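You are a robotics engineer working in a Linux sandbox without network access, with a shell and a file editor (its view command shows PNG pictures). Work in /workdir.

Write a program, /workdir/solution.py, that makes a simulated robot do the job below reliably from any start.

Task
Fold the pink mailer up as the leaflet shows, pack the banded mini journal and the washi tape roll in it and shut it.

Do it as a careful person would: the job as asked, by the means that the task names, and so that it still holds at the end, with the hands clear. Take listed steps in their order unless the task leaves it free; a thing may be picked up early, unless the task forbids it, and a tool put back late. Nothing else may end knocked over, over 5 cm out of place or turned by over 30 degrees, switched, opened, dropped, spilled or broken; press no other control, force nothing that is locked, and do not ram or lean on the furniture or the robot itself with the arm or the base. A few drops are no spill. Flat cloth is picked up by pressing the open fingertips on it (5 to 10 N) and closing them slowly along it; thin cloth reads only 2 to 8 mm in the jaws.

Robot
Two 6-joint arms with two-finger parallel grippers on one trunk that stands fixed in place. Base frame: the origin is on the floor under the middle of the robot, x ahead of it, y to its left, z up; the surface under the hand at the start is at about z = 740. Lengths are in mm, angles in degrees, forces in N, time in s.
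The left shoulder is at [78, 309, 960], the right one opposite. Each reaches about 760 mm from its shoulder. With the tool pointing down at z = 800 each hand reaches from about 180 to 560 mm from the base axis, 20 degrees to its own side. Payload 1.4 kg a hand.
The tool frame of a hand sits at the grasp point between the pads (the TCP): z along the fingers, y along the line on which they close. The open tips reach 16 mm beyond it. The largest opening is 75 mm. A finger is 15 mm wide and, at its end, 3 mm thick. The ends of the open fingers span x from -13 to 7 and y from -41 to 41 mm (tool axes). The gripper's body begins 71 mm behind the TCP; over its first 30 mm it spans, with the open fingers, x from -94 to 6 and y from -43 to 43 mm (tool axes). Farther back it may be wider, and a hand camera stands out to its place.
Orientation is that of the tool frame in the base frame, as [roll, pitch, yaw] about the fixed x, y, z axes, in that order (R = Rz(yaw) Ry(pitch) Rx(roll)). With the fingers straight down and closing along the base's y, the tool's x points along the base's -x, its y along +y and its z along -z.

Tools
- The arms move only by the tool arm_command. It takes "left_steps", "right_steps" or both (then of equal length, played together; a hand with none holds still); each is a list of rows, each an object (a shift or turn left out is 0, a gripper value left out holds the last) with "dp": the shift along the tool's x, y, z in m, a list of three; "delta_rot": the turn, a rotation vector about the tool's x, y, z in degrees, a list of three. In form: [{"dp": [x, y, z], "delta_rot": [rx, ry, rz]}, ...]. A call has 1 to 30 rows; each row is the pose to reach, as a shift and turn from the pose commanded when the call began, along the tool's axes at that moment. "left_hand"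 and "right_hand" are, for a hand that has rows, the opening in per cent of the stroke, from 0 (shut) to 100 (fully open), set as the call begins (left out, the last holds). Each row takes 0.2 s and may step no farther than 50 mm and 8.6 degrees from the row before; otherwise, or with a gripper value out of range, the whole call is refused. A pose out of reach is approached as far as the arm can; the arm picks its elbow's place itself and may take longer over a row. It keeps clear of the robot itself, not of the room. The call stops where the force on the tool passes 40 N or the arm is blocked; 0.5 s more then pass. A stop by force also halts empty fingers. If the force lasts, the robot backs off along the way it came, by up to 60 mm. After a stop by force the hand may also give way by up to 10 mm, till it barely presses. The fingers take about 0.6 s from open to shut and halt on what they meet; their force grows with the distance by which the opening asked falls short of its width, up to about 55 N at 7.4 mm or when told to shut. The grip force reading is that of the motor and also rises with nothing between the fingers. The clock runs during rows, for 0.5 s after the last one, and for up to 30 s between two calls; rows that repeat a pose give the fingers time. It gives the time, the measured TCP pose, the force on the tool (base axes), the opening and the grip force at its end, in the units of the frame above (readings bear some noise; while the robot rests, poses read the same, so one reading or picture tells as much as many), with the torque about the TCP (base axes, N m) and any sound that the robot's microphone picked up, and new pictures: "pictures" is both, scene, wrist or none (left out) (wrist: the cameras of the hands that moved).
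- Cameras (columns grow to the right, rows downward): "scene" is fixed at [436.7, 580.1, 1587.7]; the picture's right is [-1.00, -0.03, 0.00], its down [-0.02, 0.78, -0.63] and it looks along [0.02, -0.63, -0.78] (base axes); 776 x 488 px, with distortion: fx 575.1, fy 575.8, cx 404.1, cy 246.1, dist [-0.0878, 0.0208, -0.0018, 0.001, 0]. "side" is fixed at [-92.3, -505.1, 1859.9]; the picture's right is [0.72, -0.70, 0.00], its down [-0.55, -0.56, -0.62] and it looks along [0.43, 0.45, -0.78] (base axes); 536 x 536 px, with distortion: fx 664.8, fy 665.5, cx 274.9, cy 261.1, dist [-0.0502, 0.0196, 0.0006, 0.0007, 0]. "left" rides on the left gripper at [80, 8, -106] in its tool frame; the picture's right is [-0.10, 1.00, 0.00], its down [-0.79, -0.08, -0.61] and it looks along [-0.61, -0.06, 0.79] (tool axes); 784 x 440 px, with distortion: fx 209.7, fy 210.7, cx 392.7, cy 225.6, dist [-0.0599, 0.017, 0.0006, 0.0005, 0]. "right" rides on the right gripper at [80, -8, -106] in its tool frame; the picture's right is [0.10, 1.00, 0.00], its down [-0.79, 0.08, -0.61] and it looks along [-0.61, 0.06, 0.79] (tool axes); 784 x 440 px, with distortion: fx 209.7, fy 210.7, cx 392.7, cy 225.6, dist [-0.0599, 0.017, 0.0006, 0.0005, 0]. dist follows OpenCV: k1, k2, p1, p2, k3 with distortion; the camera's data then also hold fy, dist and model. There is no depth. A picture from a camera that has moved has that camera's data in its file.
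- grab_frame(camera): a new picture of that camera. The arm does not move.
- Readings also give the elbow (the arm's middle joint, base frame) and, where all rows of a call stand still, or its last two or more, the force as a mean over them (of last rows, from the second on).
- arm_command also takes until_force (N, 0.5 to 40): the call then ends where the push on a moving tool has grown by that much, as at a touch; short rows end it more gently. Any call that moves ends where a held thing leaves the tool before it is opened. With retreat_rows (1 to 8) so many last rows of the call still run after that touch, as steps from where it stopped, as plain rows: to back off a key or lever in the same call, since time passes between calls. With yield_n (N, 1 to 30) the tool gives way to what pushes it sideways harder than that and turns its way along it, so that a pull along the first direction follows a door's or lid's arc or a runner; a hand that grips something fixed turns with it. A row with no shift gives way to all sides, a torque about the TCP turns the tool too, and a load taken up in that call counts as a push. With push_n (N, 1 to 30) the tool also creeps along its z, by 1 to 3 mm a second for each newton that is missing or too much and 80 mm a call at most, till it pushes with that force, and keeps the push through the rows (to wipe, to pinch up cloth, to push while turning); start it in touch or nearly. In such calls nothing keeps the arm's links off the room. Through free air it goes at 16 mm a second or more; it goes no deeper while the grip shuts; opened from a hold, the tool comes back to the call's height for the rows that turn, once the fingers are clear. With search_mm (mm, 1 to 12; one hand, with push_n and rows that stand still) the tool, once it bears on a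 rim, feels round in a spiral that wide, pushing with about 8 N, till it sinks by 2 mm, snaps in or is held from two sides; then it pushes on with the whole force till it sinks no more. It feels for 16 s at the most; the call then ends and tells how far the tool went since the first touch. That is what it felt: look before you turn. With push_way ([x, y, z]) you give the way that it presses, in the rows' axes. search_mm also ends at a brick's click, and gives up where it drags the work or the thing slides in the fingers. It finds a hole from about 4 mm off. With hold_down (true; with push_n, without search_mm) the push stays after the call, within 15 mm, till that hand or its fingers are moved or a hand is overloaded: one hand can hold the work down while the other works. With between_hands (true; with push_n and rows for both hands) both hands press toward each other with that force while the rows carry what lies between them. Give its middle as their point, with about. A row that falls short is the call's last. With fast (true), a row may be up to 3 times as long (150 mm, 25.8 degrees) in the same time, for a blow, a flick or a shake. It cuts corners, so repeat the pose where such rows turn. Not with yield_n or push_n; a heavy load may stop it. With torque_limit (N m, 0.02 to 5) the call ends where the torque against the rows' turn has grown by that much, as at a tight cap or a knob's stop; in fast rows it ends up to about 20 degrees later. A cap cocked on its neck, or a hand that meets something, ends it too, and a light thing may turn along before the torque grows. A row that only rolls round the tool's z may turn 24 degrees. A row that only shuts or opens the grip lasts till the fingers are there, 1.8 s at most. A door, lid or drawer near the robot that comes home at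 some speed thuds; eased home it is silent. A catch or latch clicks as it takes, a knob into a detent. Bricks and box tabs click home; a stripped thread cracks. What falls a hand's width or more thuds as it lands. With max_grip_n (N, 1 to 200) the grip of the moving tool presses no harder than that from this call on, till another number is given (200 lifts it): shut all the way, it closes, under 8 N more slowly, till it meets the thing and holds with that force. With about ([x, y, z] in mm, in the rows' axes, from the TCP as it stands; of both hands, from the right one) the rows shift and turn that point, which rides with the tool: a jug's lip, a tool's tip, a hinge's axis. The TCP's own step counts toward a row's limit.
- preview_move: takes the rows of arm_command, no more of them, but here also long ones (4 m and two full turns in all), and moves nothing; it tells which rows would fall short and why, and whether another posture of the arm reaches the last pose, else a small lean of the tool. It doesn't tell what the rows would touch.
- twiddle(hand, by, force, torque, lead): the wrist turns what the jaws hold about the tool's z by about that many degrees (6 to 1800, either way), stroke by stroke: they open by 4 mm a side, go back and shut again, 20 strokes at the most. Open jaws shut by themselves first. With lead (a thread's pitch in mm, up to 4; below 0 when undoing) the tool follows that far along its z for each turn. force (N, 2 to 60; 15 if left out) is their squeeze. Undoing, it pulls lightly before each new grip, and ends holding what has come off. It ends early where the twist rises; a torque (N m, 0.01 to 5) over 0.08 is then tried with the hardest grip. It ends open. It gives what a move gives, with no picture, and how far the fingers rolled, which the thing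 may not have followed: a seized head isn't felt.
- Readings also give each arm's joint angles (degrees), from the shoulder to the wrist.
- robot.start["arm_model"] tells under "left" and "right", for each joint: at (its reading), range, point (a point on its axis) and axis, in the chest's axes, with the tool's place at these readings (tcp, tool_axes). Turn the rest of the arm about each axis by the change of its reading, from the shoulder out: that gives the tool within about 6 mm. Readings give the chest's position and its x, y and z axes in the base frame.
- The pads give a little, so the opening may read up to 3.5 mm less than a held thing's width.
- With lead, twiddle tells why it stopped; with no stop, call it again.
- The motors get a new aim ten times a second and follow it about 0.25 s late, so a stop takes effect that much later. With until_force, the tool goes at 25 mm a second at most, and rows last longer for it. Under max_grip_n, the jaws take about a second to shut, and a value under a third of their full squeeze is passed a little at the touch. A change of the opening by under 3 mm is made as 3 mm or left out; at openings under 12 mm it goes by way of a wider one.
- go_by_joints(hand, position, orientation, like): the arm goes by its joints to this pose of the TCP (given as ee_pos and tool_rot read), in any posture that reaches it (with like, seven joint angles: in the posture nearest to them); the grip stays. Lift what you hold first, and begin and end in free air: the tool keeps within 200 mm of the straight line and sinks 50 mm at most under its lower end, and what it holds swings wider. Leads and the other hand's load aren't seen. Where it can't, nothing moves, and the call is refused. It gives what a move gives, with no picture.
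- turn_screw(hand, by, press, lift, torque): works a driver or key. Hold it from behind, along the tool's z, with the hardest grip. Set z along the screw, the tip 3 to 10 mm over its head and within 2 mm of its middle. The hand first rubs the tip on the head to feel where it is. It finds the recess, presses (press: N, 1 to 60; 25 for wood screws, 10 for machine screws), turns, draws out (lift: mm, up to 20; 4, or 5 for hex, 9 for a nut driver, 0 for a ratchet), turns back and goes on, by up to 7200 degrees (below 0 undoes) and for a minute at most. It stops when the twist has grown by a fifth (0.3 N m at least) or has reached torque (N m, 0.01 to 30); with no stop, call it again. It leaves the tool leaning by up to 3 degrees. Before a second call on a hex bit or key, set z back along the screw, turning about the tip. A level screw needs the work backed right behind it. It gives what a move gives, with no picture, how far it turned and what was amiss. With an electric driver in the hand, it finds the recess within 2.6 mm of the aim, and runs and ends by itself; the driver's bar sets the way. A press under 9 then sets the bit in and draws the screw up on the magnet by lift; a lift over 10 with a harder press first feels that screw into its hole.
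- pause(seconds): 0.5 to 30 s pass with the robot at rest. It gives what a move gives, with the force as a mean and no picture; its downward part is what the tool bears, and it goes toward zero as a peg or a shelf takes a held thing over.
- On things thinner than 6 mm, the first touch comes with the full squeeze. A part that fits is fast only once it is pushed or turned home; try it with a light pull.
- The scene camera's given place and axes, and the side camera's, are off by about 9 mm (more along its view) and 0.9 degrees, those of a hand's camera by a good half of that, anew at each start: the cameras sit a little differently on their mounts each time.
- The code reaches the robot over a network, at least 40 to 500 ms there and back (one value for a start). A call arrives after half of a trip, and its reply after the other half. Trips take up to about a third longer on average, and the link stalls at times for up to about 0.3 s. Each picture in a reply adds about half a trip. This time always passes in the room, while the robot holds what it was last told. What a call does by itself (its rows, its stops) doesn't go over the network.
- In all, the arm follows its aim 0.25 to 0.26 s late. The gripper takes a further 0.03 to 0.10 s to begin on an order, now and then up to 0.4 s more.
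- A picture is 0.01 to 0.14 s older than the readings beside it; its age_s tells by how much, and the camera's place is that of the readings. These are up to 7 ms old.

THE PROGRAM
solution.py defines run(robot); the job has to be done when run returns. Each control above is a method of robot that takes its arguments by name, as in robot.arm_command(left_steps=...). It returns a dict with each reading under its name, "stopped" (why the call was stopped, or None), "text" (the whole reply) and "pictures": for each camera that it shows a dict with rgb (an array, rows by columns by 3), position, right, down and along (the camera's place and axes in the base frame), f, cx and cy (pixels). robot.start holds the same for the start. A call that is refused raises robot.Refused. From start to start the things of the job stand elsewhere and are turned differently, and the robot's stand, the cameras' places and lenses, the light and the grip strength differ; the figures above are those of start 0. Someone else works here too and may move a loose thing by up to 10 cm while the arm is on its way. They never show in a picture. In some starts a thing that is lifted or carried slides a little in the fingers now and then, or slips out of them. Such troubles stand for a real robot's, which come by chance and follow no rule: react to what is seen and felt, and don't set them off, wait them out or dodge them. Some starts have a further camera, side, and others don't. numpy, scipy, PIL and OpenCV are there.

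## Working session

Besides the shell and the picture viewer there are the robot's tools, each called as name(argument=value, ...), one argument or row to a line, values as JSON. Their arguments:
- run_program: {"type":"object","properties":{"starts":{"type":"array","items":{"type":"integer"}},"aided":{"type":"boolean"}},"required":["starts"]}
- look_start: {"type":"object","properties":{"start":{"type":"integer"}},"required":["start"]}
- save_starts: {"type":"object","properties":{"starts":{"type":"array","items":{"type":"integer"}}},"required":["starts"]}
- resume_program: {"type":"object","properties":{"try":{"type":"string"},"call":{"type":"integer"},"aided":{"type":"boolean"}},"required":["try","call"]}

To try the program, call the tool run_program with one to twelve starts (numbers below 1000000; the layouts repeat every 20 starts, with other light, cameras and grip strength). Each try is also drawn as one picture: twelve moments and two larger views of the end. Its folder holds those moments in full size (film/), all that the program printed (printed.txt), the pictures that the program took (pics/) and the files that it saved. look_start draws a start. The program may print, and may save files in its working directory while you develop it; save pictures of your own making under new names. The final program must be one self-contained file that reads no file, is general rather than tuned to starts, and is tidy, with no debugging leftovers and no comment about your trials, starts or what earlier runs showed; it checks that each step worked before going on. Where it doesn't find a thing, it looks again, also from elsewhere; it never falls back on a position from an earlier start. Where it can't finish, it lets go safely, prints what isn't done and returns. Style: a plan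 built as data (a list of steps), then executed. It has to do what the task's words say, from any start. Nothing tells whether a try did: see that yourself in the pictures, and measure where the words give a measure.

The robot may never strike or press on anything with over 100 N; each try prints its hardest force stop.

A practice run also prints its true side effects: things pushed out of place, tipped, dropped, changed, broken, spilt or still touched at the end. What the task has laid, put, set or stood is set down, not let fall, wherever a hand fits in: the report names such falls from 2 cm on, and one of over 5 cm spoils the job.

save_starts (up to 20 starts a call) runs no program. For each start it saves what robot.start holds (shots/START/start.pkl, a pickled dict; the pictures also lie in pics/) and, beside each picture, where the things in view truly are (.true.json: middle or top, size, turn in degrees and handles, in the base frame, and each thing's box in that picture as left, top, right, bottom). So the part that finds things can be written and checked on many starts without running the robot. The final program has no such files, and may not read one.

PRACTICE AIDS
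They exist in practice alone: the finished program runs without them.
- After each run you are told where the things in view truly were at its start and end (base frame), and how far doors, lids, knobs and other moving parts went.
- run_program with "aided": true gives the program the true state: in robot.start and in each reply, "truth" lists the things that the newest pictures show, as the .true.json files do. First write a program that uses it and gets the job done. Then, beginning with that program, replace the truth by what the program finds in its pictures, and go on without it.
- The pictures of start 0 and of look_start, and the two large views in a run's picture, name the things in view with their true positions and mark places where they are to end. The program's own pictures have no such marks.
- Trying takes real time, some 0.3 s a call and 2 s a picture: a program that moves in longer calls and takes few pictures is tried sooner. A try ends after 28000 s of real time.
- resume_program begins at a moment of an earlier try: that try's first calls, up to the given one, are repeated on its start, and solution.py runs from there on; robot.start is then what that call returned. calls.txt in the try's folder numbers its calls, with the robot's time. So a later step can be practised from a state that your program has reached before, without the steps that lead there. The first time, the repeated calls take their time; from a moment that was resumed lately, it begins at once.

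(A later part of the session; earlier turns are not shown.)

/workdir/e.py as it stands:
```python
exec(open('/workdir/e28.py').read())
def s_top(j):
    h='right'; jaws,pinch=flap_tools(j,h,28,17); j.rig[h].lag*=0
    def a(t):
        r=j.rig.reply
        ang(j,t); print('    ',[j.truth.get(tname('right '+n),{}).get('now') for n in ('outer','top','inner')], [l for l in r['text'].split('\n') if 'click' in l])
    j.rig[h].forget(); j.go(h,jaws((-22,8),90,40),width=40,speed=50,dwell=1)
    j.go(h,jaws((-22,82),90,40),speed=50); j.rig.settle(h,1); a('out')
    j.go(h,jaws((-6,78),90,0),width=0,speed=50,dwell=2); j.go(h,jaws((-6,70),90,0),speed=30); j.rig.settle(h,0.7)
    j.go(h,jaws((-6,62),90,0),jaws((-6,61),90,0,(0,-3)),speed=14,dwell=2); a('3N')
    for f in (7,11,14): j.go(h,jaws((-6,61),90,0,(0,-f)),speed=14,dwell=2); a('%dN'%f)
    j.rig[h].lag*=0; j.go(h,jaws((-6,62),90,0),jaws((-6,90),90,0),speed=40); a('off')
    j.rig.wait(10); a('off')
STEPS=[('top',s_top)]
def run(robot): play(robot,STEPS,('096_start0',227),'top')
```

```bash
cd /workdir && ls && wc -l src/*.py plan.py dry.py ol.py && cat mk.sh go.sh
```

```text
D2.pkl
a2.py
a2b.py
a3.py
box.py
c1.py
c2.py
c3.py
c4.py
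c5.py
cal0.pkl
cal13.pkl
common.py
dry.py
e.py
e1.py
e10.py
e11.py
e12.py
e13.py
e14.py
e15.py
e16.py
e17.py
e18.py
e19.py
e2.py
e20.py
e21.py
e22.py
e23.py
e24.py
e25.py
e26.py
e27.py
e28.py
e29.py
e3.py
e30.py
e31.py
e32.py
e33.py
e34.py
e35.py
e36.py
e4.py
e5.py
e6.py
e7.py
e8.py
e9.py
err0.pkl
err13.pkl
explib.py
feas.py
feas2.py
g1.py
geo.py
go.sh
guardS.pkl
kin.py
lay.py
lib0.py
mk.sh
mont.py
o1.py
o2.py
o3.py
o4.py
o5.py
ol.py
opt.py
pics
plan.py
prof.py
rect.py
runs
s1.py
s10.py
s11.py
s12.py
s13.py
s14.py
s15.py
s16.py
s17.py
s18.py
s19.py
s2.py
s20.py
s21.py
s22.py
s3.py
s4.py
s5.py
s6.py
s7.py
s8.py
s9.py
scan.py
shots
solution.py
src
src_ctx7
src_ctx9
start0
t1.py
t2.py
t3.py
t4.py
v
v1.py
vis0.py
vlib.py
xl.py
  359 src/a_core.py
  119 src/b_model.py
  191 src/c_vision.py
  471 src/d_skills.py
   77 src/dev.py
   19 src/old_nick.py
   44 src/old_pry.py
  212 src/old_skills4.py
   45 plan.py
   53 dry.py
   49 ol.py
 1639 total
#!/bin/sh
cd /workdir; cat src/a_core.py src/b_model.py src/d_skills.py src/dev.py $1 > solution.py; python3 -c "import solution"
#!/bin/sh
# go.sh eN.py TRY CALL first [last]
cd /workdir; cat $1 > e.py
if [ "$2" = "-" ]; then st=None; else st="('$2',$3)"; fi
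echo "def run(robot): play(robot,STEPS,$st,'$4'${5:+,'$5'})" >> e.py; ./mk.sh e.py
```

```bash
cd /workdir && cat src/a_core.py
```

```text
from itertools import product

import cv2
import numpy as np
from scipy.linalg import block_diag
from scipy.optimize import least_squares
from scipy.spatial import cKDTree
from scipy.spatial.transform import Rotation

TABLE = 740.0
HANDS = ('left', 'right')
SIDE = {'left': -1, 'right': 1}
OTHER = {'left': 'right', 'right': 'left'}


class Trouble(Exception):
    """A step did not go as it should."""


# ---------------------------------------------------------------- frames

def rot(x=0.0, y=0.0, z=0.0):
    """Rigid motion that turns by a rotation vector in degrees."""
    T = np.eye(4)
    T[:3, :3] = cv2.Rodrigues(np.radians([x, y, z]))[0]
    return T


def shift(x=0.0, y=0.0, z=0.0):
    T = np.eye(4)
    T[:3, 3] = x, y, z
    return T


def turn_of(T):
    return np.degrees(Rotation.from_matrix(T[..., :3, :3]).as_rotvec())


def nudged(T, step):
    """T shifted by step[:3] and turned about its own origin by step[3:], both along the outer axes."""
    return shift(*(T[:3, 3] + step[:3])) @ rot(*step[3:]) @ shift(*-T[:3, 3]) @ T


def gap(A, B):
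    """The step that nudges A onto B."""
    return np.r_[B[:3, 3] - A[:3, 3], turn_of(B[:3, :3] @ A[:3, :3].T)]


def apply(T, points):
    return np.asarray(points, float) @ T[:3, :3].T + T[:3, 3]


def on_table(x, y, yaw):
    return shift(x, y, TABLE) @ rot(z=yaw)


def place_of(T):
    return np.array([T[0, 3], T[1, 3], np.degrees(np.arctan2(T[1, 0], T[0, 0]))])


def sin(degrees):
    return np.sin(np.radians(degrees))


def cos(degrees):
    return np.cos(np.radians(degrees))


inv = np.linalg.inv


# ---------------------------------------------------------------- the arms

DOWN = np.diag([-1.0, 1, -1, 1])
JOINT_LOW = np.array([-148, -88, 2, -88, 2, -118.0])
JOINT_HIGH = np.array([173, 118, 175, 88, 178, 118.0])
JOINT_REST = np.array([0, 0, 90, 90, 90, 0.0])
STIFFNESS = np.array([80, 80, 80, 10, 10, 10.0]) * 1000
FLEX = np.array([0.05, 0.05, 0.05, 0.43, 0.6, 0.43]) / 1000
PIVOTS = np.array([[60, 0, 919.1], [80, 0, 960], [80, 0, 1224], [325, 0, 1284], [325, 0, 1210], [325, 0, 1210]])
TCP_AT_REST = np.array([281, 0, 1043.7])
WRIST = np.array([-44, 0, -166.3])
TIP = np.array([7.0, 0, 16])
BEAM = np.array([[-100, -400, 800], [172, 400, 895]])
STROKE = 75.0


def forward(hand, q):
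    """Tool pose at joint angles q, with each joint's pivot and axis."""
    s = -SIDE[hand]
    axes = np.array([[0, 0, -s], [0, 1, 0], [0, 1, 0], [0, 1, 0], [s, 0, 0], [0, 0, s]], float)
    T, pivots, turned = np.eye(4), [], []
    for pivot, axis, angle in zip(PIVOTS + [0, 300 * s, 0], axes, q - JOINT_REST):
        pivots.append(apply(T, pivot))
        turned.append(T[:3, :3] @ axis)
        T = T @ shift(*pivot) @ rot(*axis * angle) @ shift(*-pivot)
    return T @ shift(*TCP_AT_REST + [0, 300 * s, 0]) @ DOWN, np.array(pivots), np.array(turned)


def inverse(hand, T):
    """Joint angles for tool poses T, and the reach that the arm has to spare there."""
    s = -SIDE[hand]
    R = T[..., :3, :3]
    wrist = T[..., :3, 3] + R @ WRIST - [60, 300 * s, 960]
    swing = np.arctan2(wrist[..., 1], wrist[..., 0])
    c, n = np.cos(swing)[..., None], np.sin(swing)[..., None]
    Q = R @ DOWN[:3, :3]
    out, across = c * Q[..., 0, :] + n * Q[..., 1, :], c * Q[..., 1, :] - n * Q[..., 0, :]
    pitch = np.arctan2(out[..., 2], Q[..., 2, 2])
    x = np.hypot(wrist[..., 0], wrist[..., 1]) - 20 + 74 * np.sin(pitch)
    z = wrist[..., 2] + 74 * np.cos(pitch)
    upper, fore, span = 264, np.hypot(245, 60), np.hypot(x, z)
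    bend = np.arccos(np.clip((span ** 2 - upper ** 2 - fore ** 2) / (2 * upper * fore), -1, 1))
    shoulder = np.arctan2(x, z) - np.arctan2(fore * np.sin(bend), upper + fore * np.cos(bend))
    elbow = bend + np.arctan2(60, 245)
    q = [-s * swing, shoulder, elbow, pitch - shoulder - elbow + np.pi,
         np.pi / 2 - s * np.arcsin(np.clip(across[..., 2], -1, 1)), s * np.arctan2(across[..., 0], across[..., 1])]
    return np.degrees(np.stack(q, -1)), upper + fore - span


def joint_torques(hand, q, push):
    """The torques in N mm with which the joints exert the wrench push, and those that the arm's weight puts on them."""
    T, pivots, axes = forward(hand, q)
    weights = ((12, pivots[1:3].mean(0), 2), (8.3, pivots[2:4].mean(0), 3), (8, pivots[4], 4), (6, apply(T, [-44, 0, -90]), 6))
    moments = sum(np.cross(at - pivots, [0, 0, -weight]) * (np.arange(6) < joints)[:, None] for weight, at, joints in weights)
    return np.sum(axes * (np.cross(T[:3, 3] - pivots, push[:3]) + push[3:]), 1), np.sum(axes * moments, 1)


def hand_shape(width):
    """The gripper, its camera and the wrist as balls (x, y, z, radius) in the tool frame."""
    balls = []
    for z, back, thick in ((14, -2, 3), (7, -11, 4), (0, -20, 5), (-11, -35, 8), (-22, -50, 12), (-33, -98, 15), (-48, -98, 20)):
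        r = thick / 2
        for x in np.linspace(back + r, 7 - r, 2 + int((7 - back) / 12)):
            balls += [(x, s * (width / 2 + r), z - r + 2, r) for s in (-1, 1)]
    balls += [(x, y, -86, 16) for x in np.linspace(-80, -8, 4) for y in np.linspace(-29, 29, 4)]
    balls += [(x, 0, -120, 8) for x in (5, 20, 35, 50, 65)]
    return np.array(balls + [(86, 0, -118, 19), (-44, 0, -125, 34), (-44, 0, -166, 42)])


def arm_shape(hand, q, width):
    T, pivots, axes = forward(hand, q)
    balls = hand_shape(width)
    balls[:, :3] = apply(T, balls[:, :3])
    motor = [np.r_[pivots[4] + axes[4] * -SIDE[hand] * k, 36] for k in (35, 65)]
    forearm = [np.r_[pivots[3] + (pivots[2] - pivots[3]) * k, 40] for k in np.linspace(0, 1, 6)]
    return np.vstack([balls, motor, forearm])


def off_beam(points):
    return np.linalg.norm(np.maximum(0, np.maximum(BEAM[0] - points, points - BEAM[1])), axis=-1)


def leeway(hand, poses):
    """How easily an arm takes all these poses, in degrees or the like; below zero it can't."""
    poses = np.asarray(poses)
    q, spare = inverse(hand, poses)
    balls = hand_shape(40)[-25:]
    points = np.einsum('...ij,kj->...ki', poses[..., :3, :3], balls[:, :3]) + poses[..., None, :3, 3]
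    return min((q - JOINT_LOW).min(), (JOINT_HIGH - q).min(), spare.min() / 2, (off_beam(points) - balls[:, 3]).min() / 3)


class Arm:
    """What is known of one arm: its calibration, its last command and its last readings."""

    def __init__(self, hand, reply):
        self.hand = hand
        self.calibrate(np.zeros(18))
        self.lag = np.zeros(6)
        self.read(reply)
        self.forget()
        self.command[:3, :3] = DOWN[:3, :3]

    def calibrate(self, errors):
        """errors: of the arm's foot, of its joints' zeros and of its camera's mount, six of each."""
        foot = shift(*PIVOTS[0] - [0, 300 * SIDE[self.hand], 0])
        self.errors, self.zero = errors, errors[6:12]
        self.foot, self.mount = nudged(foot, errors[:6]) @ inv(foot), nudged(np.eye(4), errors[12:])

    def read(self, reply):
        self.reading = shift(*reply[self.hand + '_ee_pos'])
        self.reading[:3, :3] = Rotation.from_euler('xyz', reply[self.hand + '_tool_rot'], degrees=True).as_matrix()
        self.q = inverse(self.hand, self.reading)[0]
        self.width = reply[self.hand + '_width']
        self.force = np.array(reply[self.hand + '_contact_force'])

    def forget(self):
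        """Take the place where the arm stands as its command."""
        self.push = np.zeros(6)
        self.command, self.aim = self.reading.copy(), self.pose

    def bend(self, q, push):
        exerted, weight = joint_torques(self.hand, q, push)
        return self.zero + FLEX * (weight - exerted)

    def place(self, q, push=np.zeros(6)):
        """Where the tool truly is when the joints read q."""
        return self.foot @ forward(self.hand, q + self.bend(q, push))[0]

    def joints(self, T, push=np.zeros(6)):
        """What the joints read when the tool truly is at T."""
        q = inverse(self.hand, inv(self.foot) @ T)[0]
        return q - self.bend(q, push)

    @property
    def pose(self):
        return self.place(self.q, self.push)

    def order(self, aim, push):
        """The command under which the soft joints hold the tool at aim while it exerts the wrench push."""
        q = self.joints(aim, push)
        q = q + np.degrees(joint_torques(self.hand, q, push)[0] / STIFFNESS) + self.lag
        return forward(self.hand, np.clip(q, JOINT_LOW, JOINT_HIGH))[0]


def pushing(T, force, at=TIP):
    """A waypoint where the tool exerts force (base axes) at its point at."""
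    force = np.asarray(force, float)
    return T, np.r_[force, np.cross(T[:3, :3] @ at, force)]


class Rig:
    """Moves the two arms in true base coordinates."""

    def __init__(self, robot):
        self.robot = robot
        self.reply = robot.start
        self.clicks = 0
        self.arms = {hand: Arm(hand, robot.start) for hand in HANDS}

    def __getitem__(self, hand):
        return self.arms[hand]

    def take(self, reply):
        self.reply = reply
        self.clicks += sum(line.count('click') for line in reply['text'].splitlines() if line.startswith('heard'))
        for arm in self.arms.values():
            arm.read(reply)

    def wait(self, seconds):
        self.take(self.robot.pause(seconds=seconds))

    def rows(self, paths, speed, spin):
        """Cut the paths, which have equally many waypoints, into rows (command, aim, push) that keep time."""
        rows = {hand: [(self[hand].command, self[hand].aim, self[hand].push)] for hand in paths}
        for points in zip(*paths.values()):
            legs, count = {}, 1
            for hand, point in zip(paths, points):
                command, aim, push = rows[hand][-1]
                goal, wrench = point if isinstance(point, tuple) else (point, np.zeros(6))
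                step, pace = gap(aim, goal), gap(command, self[hand].order(goal, wrench))
                count = max(np.linalg.norm(step[:3]) / (0.2 * speed), np.linalg.norm(step[3:]) / (0.2 * spin),
                            np.linalg.norm(pace[:3]) / min(40, 8 + 0.2 * speed), np.linalg.norm(pace[3:]) / 7, count)
                legs[hand] = aim, step, push, wrench, gap(self[hand].order(aim, push), command)
            for k in np.linspace(0, 1, int(np.ceil(count)) + 1)[1:]:
                for hand, (aim, step, push, wrench, slack) in legs.items():
                    T, w = nudged(aim, step * k), push + (wrench - push) * k
                    rows[hand].append((nudged(self[hand].order(T, w), slack * (1 - k)), T, w))
        return {hand: part[1:] for hand, part in rows.items()}

    def move(self, paths, speed=100, spin=30, dwell=0, width=None, **options):
        """Follow waypoints {hand: [pose or pushing(...)]} in straight lines; True if nothing stopped the arms."""
        longest = max(map(len, paths.values()))
        rows = self.rows({hand: path + path[-1:] * (longest - len(path)) for hand, path in paths.items()}, speed, spin)
        count = max(map(len, rows.values()))
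        for hand, part in rows.items():
            rows[hand] = part + part[-1:] * dwell
            if width is not None:
                options[hand + '_hand'] = float(np.clip(width / STROKE * 100, 0, 100))
        for first in range(0, count + dwell, 30):
            for hand, part in rows.items():
                steps = [inv(self[hand].command) @ row[0] for row in part[first:first + 30]]
                options[hand + '_steps'] = [{'dp': (D[:3, 3] / 1000).tolist(), 'delta_rot': turn_of(D).tolist()} for D in steps]
            self.take(self.robot.arm_command(**options))
            for hand, part in rows.items():
                self[hand].command, self[hand].aim, self[hand].push = part[first:first + 30][-1]
            if self.reply['stopped'] or 'out of reach' in self.reply['text']:
                self.recover(rows)
                return False
        return True

    def recover(self, moved):
        """After a stop all commands lapse: a hand that stood pressing presses again."""
        lapsed = [arm for arm in self.arms.values() if self.reply['stopped'] or arm.hand in moved]
        pressing = {arm.hand: [(arm.aim, arm.push)] for arm in lapsed if arm.hand not in moved and arm.push.any()}
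        for arm in lapsed:
            arm.forget()
        if pressing:
            reply = self.reply
            self.move(pressing, speed=60)
            self.reply = reply

    def learn_lag(self, hand, gain=0.8):
        arm = self[hand]
        miss = arm.joints(arm.aim, arm.push) - arm.q
        arm.lag = np.clip(arm.lag + gain * miss, -5, 5)
        return np.linalg.norm(apply(arm.pose, TIP) - apply(arm.aim, TIP))

    def settle(self, hand, within=1.5):
        """In free air, bring the fingertips to where they are aimed."""
        for _ in range(3):
            if self.learn_lag(hand) < within:
                break
            self.move({hand: [self[hand].aim]})

    def clearance(self, hand, path, things):
        """At each of the joint angles in path, the room that the arm has from things, the table, the beam and the other arm."""
        other = self[OTHER[hand]]
        far, room = arm_shape(other.hand, inverse(other.hand, other.pose)[0], other.width), []
        for q in path:
            balls = arm_shape(hand, q, self[hand].width)
            at, radius = balls[:, :3], balls[:, 3]
            between = np.linalg.norm(at[:, None] - far[:, :3], axis=2) - far[:, 3] - 15
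            room.append(np.min([things.query(at)[0], at[:, 2] - TABLE - 5, off_beam(at), between.min(1)] - radius, 1))
        return np.array(room)

    def route(self, hand, goal, things):
        """Joint angles along a way to goal that keeps clear, or at least as clear as its ends are."""
        start, things, out = self[hand].aim, cKDTree(things), -SIDE[hand]
        ends = [inverse(hand, T)[0] for T in (start, goal)]
        first, last = self.clearance(hand, ends, things) - 2

        def detours(T):
            moves = [(0, 0, 0), (0, 0, 35), -45 * T[:3, 2], (0, 50 * out, 35), (0, 0, 80), (0, 90 * out, 60), (30, 0, 140),
                     (-50, 60 * out, 120), (20, 140 * out, 120), (0, 60 * out, 220)]
            return [(np.abs(m).sum(), inverse(hand, shift(*m) @ T)[0]) for m in moves if not any(m) or leeway(hand, [shift(*m) @ T]) > 0]

        best = None
        for (_, a), (_, b) in sorted(product(detours(start), detours(goal)), key=lambda pair: pair[0][0] + pair[1][0]):
            knots = ends[0], a, b, ends[1]
            path = [q for p, r in zip(knots, knots[1:]) for q in np.linspace(p, r, 1 + int(np.ceil(np.abs(r - p).max() / 3)))[1:]]
            path = path or ends[1:]
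            gone = np.cumsum(np.abs(np.diff([ends[0]] + path, axis=0)).max(1))[:, None]
            wanted = np.minimum(18, np.minimum(first + gone / 2, last + (gone[-1] - gone) / 2))
            lack = (wanted - self.clearance(hand, path, things)).max()
            if best is None or lack < best[0]:
                best = lack, path
            if lack <= 0:
                break
        (best[0] > 0 or min(*first, *last) < 0) and print('  route lack %.0f' % best[0], first + 2, last + 2)  #dev
        return best[1]

    def travel(self, goals, things, width=None):
        """Take the hands through free air to the poses {hand: pose}."""
        paths = {}
        for hand, goal in goals.items():
            if leeway(hand, [goal]) < -4:
                raise Trouble('the %s hand cannot reach its place' % hand)
            path = [forward(hand, q)[0] for q in self.route(hand, goal, things)]
            paths[hand], last = [], self[hand].aim
            for T, following in zip(path, path[1:] + [None]):
                step = None if following is None else gap(last, following)
                if step is None or np.linalg.norm(step[:3]) > 38 or np.linalg.norm(step[3:]) > 7:
                    paths[hand].append(T)
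                    last = T
        if not self.move(paths, speed=200, spin=36, width=width):
            raise Trouble('an arm was stopped on its way')
        for hand in goals:
            self.learn_lag(hand)
```

```bash
cd /workdir && cat src/b_model.py src/dev.py plan.py
```

```text
# ---------------------------------------------------------------- the mailer
# Its frame: origin in the middle of the floor, x to the right, y toward the lid.
# A panel's frame: x along its crease, y away from it, z out of its inner face.

CARD = 3.0


def crease(x, y, heading):
    return shift(x, y) @ rot(z=heading - 90)


def mirrored(half):
    return half + [(-x, y) for x, y in half[::-1]]


def panel_table():
    """name: (parent, crease in the parent's frame, outline)"""
    ear = [(3.5, 0), (3.5, 45), (6.5, 48), (39.5, 48), (54.5, 22), (56, 0)]
    wing = [(3.5, 0), (6.5, 13), (16.5, 28), (32.5, 41), (45.5, 49.5), (75.5, 49.5), (92.5, 0)]
    table = {
        'floor': (None, shift(z=CARD / 2), mirrored([(88.3, -51.5), (88.3, 51.5)])),
        'front': ('floor', crease(0, -51.5, -90), mirrored([(85, 0), (85, 57.5), (10, 57.5), (7, 50.5), (2, 47.7)])),
        'back': ('floor', crease(0, 51.5, 90), mirrored([(85, 0), (85, 58)])),
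        'lid': ('back', crease(0, 58, 90), mirrored([(77, 0), (77, 100)])),
        'flap': ('lid', crease(0, 100, 90), mirrored([(73, 0), (73, 31.5), (70.3, 41.5), (63, 48.8), (53, 51.5)]))}
    for side, s in SIDE.items():
        out = 90 - 90 * s
        table.update({
            side + ' front ear': ('front', crease(-85 * s, 0, 180 - out), [(s * x, y) for x, y in ear]),
            side + ' back ear': ('back', crease(85 * s, 0, out), [(-s * x, y) for x, y in ear]),
            side + ' wing': ('lid', crease(77 * s, 0, out), [(-s * x, y) for x, y in wing]),
            side + ' outer': ('floor', crease(88.3 * s, 0, out), mirrored([(53, 0), (53, 57.9)])),
            side + ' top': (side + ' outer', crease(0, 57.9, 90), mirrored([(49, 0), (49, 6.9)])),
            side + ' inner': (side + ' top', crease(0, 6.9, 90), mirrored([(49, 0), (45.5, 56.9), (8.5, 56.9), (8.5, 59.9)]))})
    return table


PANELS = panel_table()
CREASES = [name for name in PANELS if name != 'floor']


def dots_on(outline, step=7):
    outline = np.array(outline, np.float32)
    grid = np.mgrid[-90:91:step, -52:101:step].reshape(2, -1).T
    inside = [p for p in grid if cv2.pointPolygonTest(outline, (float(p[0]), float(p[1])), False) > 0]
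    rim = [p for a, b in zip(outline, np.roll(outline, 1, 0)) for p in np.linspace(a, b, 2 + int(np.linalg.norm(b - a) / step))]
    dots = np.array(inside + rim)
    return np.c_[dots, np.zeros(len(dots))]


CORNERS = {name: np.c_[outline, np.zeros(len(outline))] for name, (_, _, outline) in PANELS.items()}
DOTS = {name: dots_on(outline) for name, (_, _, outline) in PANELS.items()}


class Mailer:
    """Where the mailer lies and how far each crease is folded."""

    def __init__(self, frame, angles=None):
        self.frame = frame
        self.angles = dict(angles or dict.fromkeys(CREASES, 0.0))

    def folded(self, changes):
        return Mailer(self.frame, {**self.angles, **changes})

    def placed(self, x, y, yaw, pitch=0, roll=0, lift=0):
        """The same mailer at a stance: its lowest corner is lift above the table."""
        box = Mailer(rot(z=yaw) @ rot(y=roll) @ rot(x=pitch), self.angles)
        box.frame = shift(x, y, TABLE + CARD / 2 + lift - box.corners()[:, 2].min()) @ box.frame
        return box

    def stance(self):
        pitch, roll, yaw = Rotation.from_matrix(self.frame[:3, :3]).as_euler('xyz', degrees=True)
        return np.array([*self.frame[:2, 3], yaw, pitch, roll, self.corners()[:, 2].min() - TABLE - CARD / 2])

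    def toward(self, other, share):
        angles = {name: angle + share * (other.angles[name] - angle) for name, angle in self.angles.items()}
        return Mailer(self.frame, angles).placed(*self.stance() + share * (other.stance() - self.stance()))

    def hinge(self, name):
        """The frame that a panel would have with its own crease flat."""
        parent, place, _ = PANELS[name]
        return (self.frame if parent is None else self.panel(parent)) @ place

    def panel(self, name):
        return self.hinge(name) @ rot(x=self.angles.get(name, 0))

    def panels(self):
        frames = {None: self.frame}
        for name, (parent, place, _) in PANELS.items():
            frames[name] = frames[parent] @ place @ rot(x=self.angles.get(name, 0))
        return frames

    def dots(self, table=DOTS):
        frames = self.panels()
        return np.vstack([apply(frames[name], table[name]) for name in PANELS])

    def corners(self):
        return self.dots(CORNERS)


def upright(angle, lean, camera):
    """Tool turn in a crease's frame: the fingers lie in the plane at angle about the crease, the wrist
    leans toward the camera's side by lean, and that side is +x or -x."""
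    T = np.eye(4)
    T[:3, 2] = -camera * sin(lean), -cos(lean), 0
    T[:3, 0] = camera * cos(lean), -sin(lean), 0
    T[:3, 1] = np.cross(T[:3, 2], T[:3, 0])
    return rot(x=angle) @ T


def tip_at(point, turn, across=0.0):
    """Tool pose with a fingertip, across off the tool's middle, at point."""
    return shift(*point) @ turn @ shift(*-(TIP + [0, across, 0]))


def polar(along, radius, angle):
    return np.array([along, radius * cos(angle), radius * sin(angle)])


# ---------------------------------------------------------------- development only
import pickle, os
np.set_printoptions(precision=1, suppress=True, linewidth=200)
ERR0=pickle.load(open('/workdir/err0.pkl','rb'))
def things(r):
    t=r.get('truth')
    if isinstance(t,dict): t=t.get('things',t)
    return {x['name']:x for x in t or []}
def tname(n):
    return 'pink mailer '+{'front':'front wall','back':'back wall','lid':'lid','flap':'tuck flap'}.get(n,n.replace('wing','lid wing').replace('outer','outer wall').replace('inner','inner wall').replace('top','wall top'))
def short(n): return ''.join(w[0] for w in n.split()) if ' ' in n else n
def true_box(t,box):
    from scipy.optimize import least_squares
    known=[n for n in CREASES if tname(n) in t]; ang={n:t[tname(n)]['now'] if n in known else box.angles[n] for n in CREASES}
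    free=[n for n in CREASES if n not in known]
    def make(x): return Mailer(nudged(box.frame,x[:6]),{**ang,**{n:ang[n]+v for n,v in zip(free,x[6:])}})
    def res(x):
        M=make(x); P=M.panels(); r=[0.02*x]
        if 'pink mailer' in t: r.append(apply(M.frame,[0,0,1.5])-t['pink mailer']['centre']-[0,0,0.3])
        for n in known:
            c=t[tname(n)]; H=P[n]; p=np.array(c['pivot'])-H[:3,3]+[0,0,0.3]; ax=np.array(c['axis'])
            r+=[(p@H[:3,1:3])*0.7,60*np.cross(ax,H[:3,0])]
        return np.concatenate(r)
    return make(least_squares(res,np.zeros(6+len(free)),diff_step=None,x_scale=1).x),known
class Spy:
    """counts calls, logs replies"""
    Refused=Exception
    def __init__(s,robot,n=0): s.r=robot; s.n=n; s.start=robot.start; s.log=[]; s.Refused=robot.Refused
    def __getattr__(s,k):
        def f(**a):
            r=getattr(s.r,k)(**a); s.n+=1; s.log.append((s.n,k,r))
            if r.get('stopped'): print(s.n,'STOP',r['stopped'][:70])
            for l in r['text'].split('\n'):
                if 'out of reach' in l or 'sound' in l or 'heard' in l: print(s.n,'!!',l[:150])
            return r
        return f
class DevJob(Job):
    def __init__(s,robot,state=None):
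        Job.__init__(s,Spy(robot))
        if state:
            d=pickle.load(open('/workdir/runs/%s/st_%d.pkl'%state,'rb')); s.rig.robot.n=state[1]
            for h in HANDS: s.rig[h].__dict__.update(d[h])
            s.box=Mailer(d['frame'],d['angles']); s.__dict__.update(d['more'])
            for h in HANDS:
                if 'errors' not in d[h]:
                    a=s.rig[h]; q=inverse(h,a.aim)[0]-a.zero; a.calibrate(ERR0[h]); a.aim=a.place(q,a.push)
        else:
            t=things(robot.start)['pink mailer']; s.box=Mailer(on_table(*t['centre'][:2],t['yaw']))
            for h in HANDS: s.rig[h].calibrate(ERR0[h]); s.rig[h].aim=s.rig[h].pose
    def mark(s,tag=''):
        n=s.rig.robot.n; d={h:s.rig[h].__dict__ for h in HANDS}
        d.update(frame=s.box.frame,angles=s.box.angles,more={k:v for k,v in s.__dict__.items() if k not in ('rig','box','seen','truth')})
        pickle.dump(d,open('st_%d.pkl'%n,'wb')); print('MARK',n,tag)
    def peek(s,tag='',hand=None,cam='scene',update=False,all=None):
        t={}
        for c in cam.split(): t.update(things(s.rig.robot.grab_frame(camera=c)))
        M,known=true_box(t,s.box); o=['%s%s%.0f'%(short(n),'=' if n in known else '~',M.angles[n]) for n in (all or CREASES) if all or abs(M.angles[n]-s.box.angles[n])>=2.5]
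        d=gap(np.eye(4),inv(s.box.frame)@M.frame); s.seen=M; s.truth=t
        if np.abs(d).max()>=1.5: o.append('moved %s'%d.round().astype(int))
        if update: s.box=M
        for h in (hand or '').split():
            a=s.rig[h]; R=s.box.frame[:3,:3].T
            o.append('| err %s F %s w %.1f'%(R@(apply(a.pose,TIP)-apply(a.aim,TIP)),R@a.force,a.width))
        print(s.rig.robot.n,tag,' '.join(o))
    def show(s): print('   ',s.box.stance().round().astype(int),' '.join('%s=%.0f'%(short(n),a) for n,a in s.box.angles.items() if abs(a)>2))
    def look(s,*a,cam='scene',**k):
        s.peek('look',cam=cam,update=True); st=s.box.stance()
        if np.abs(st[3:]).max()<1.6: s.box=s.box.placed(*st[:3])
        s.regrip()
    def dump(s): pickle.dump(s.rig.robot.log,open('log.pkl','wb'))
def play(robot,steps,state=None,first=None,last=None):
    j=DevJob(robot,state); names=[n for n,_ in steps]
    i0=names.index(first) if first else 0; i1=names.index(last)+1 if last else len(steps)
    for n,f in steps[i0:i1]:
        f(j); j.look(); j.mark(n); j.show()
def s_hold1(j): j.pin_floor('right',10,-10,force=15)
def s_scoop1(j): j.scoop('left'); j.break_top('left'); j.unpin('right'); j.park('right')
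def s_back(j):
    j.bring(j.box.placed(360,220,-98,35)); j.look()
    j.bite('right',*ear_grip('right','back',20),55,18)
    j.twist_wall('back',(357,130,-98,5,-7,86),[(360,220,-98,35)])
def s_front(j):
    j.bring(j.box.placed(365,222,-80,0,0,15),j.box.placed(368,225,-62,-33)); j.look()
    j.bite('right',*ear_grip('right','front',40),55,8)
    j.twist_wall('front',(340,115,-101,20,5,115),[(375,205,-90,0,0,30),(375,205,-90)])
def s_hold2(j): j.let_go('left'); j.look(); j.pin_floor('left',-30,-21)
def s_rbe(j): j.poke_ear('right','back')
def s_rfe(j): j.poke_ear('right','front')
def s_scoop2(j): j.scoop('right'); j.break_top('right'); j.lift_wall('right')
def s_stand(j): j.stand_wall('right')
def s_lid(j): j.unpin('left'); j.look(); j.steady_back((378,200,-88))
def s_fr(j): j.right_front()
def s_roll(j): j.roll_wall('right')
def s_click(j): j.click_wall('right')
def s_move(j):
    j.park('right'); B=j.box.folded({'lid':2}); j.bring(B.placed(380,120,-97),press=-1); j.let_go('left',40,70)
def s_hold3(j): j.pin_floor('right',25,-15,60)
def s_lbe(j): j.poke_ear('left','back')
def s_lfe(j): j.poke_ear('left','front')
def s_lift(j): j.bite('left',*flap_grip('left'),30); j.lift_wall('left')
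def s_stand2(j): j.stand_wall('left')
def s_hold4(j): j.unpin('right'); j.pin_wall('right')
def s_roll2(j): j.roll_wall('left')
def s_click2(j): j.click_wall('left')
def items(j):
    t={'banded mini journal':{'centre':[508,-229],'yaw':-5},'washi tape roll':{'centre':[495,-323],'yaw':0}}
    if hasattr(j,'dump'): t=things(j.rig.robot.grab_frame(camera='scene'))
    a,b=t['banded mini journal'],t['washi tape roll']
    j.items={'journal':Item(shift(z=4)@on_table(*a['centre'][:2],a['yaw']+90),53,(0,180),18),'tape':Item(shift(z=4)@on_table(*b['centre'][:2],a['yaw']+90),42,range(0,360,15),10)}
def s_pack1(j): j.unpin('right'); j.park('left'); items(j); j.pack('journal',-27)
def s_pack2(j): j.pack('tape',39)
def s_hold5(j): j.park('right'); j.pin_wall('left')
def s_wing1(j): j.fold_wing('right')
def s_hold6(j): j.unpin('left'); j.park('left'); j.pin_wall('right')
def s_wing2(j): j.fold_wing('left')
def s_bend(j): j.bend_tuck('left')
def s_tuck(j): j.tuck('left')
def s_shut(j): j.shut_lid('left')
def s_end(j): j.park('left'); j.unpin('right'); j.park('right')
STEPS=[(n[2:],f) for n,f in list(globals().items()) if n.startswith('s_')]
```

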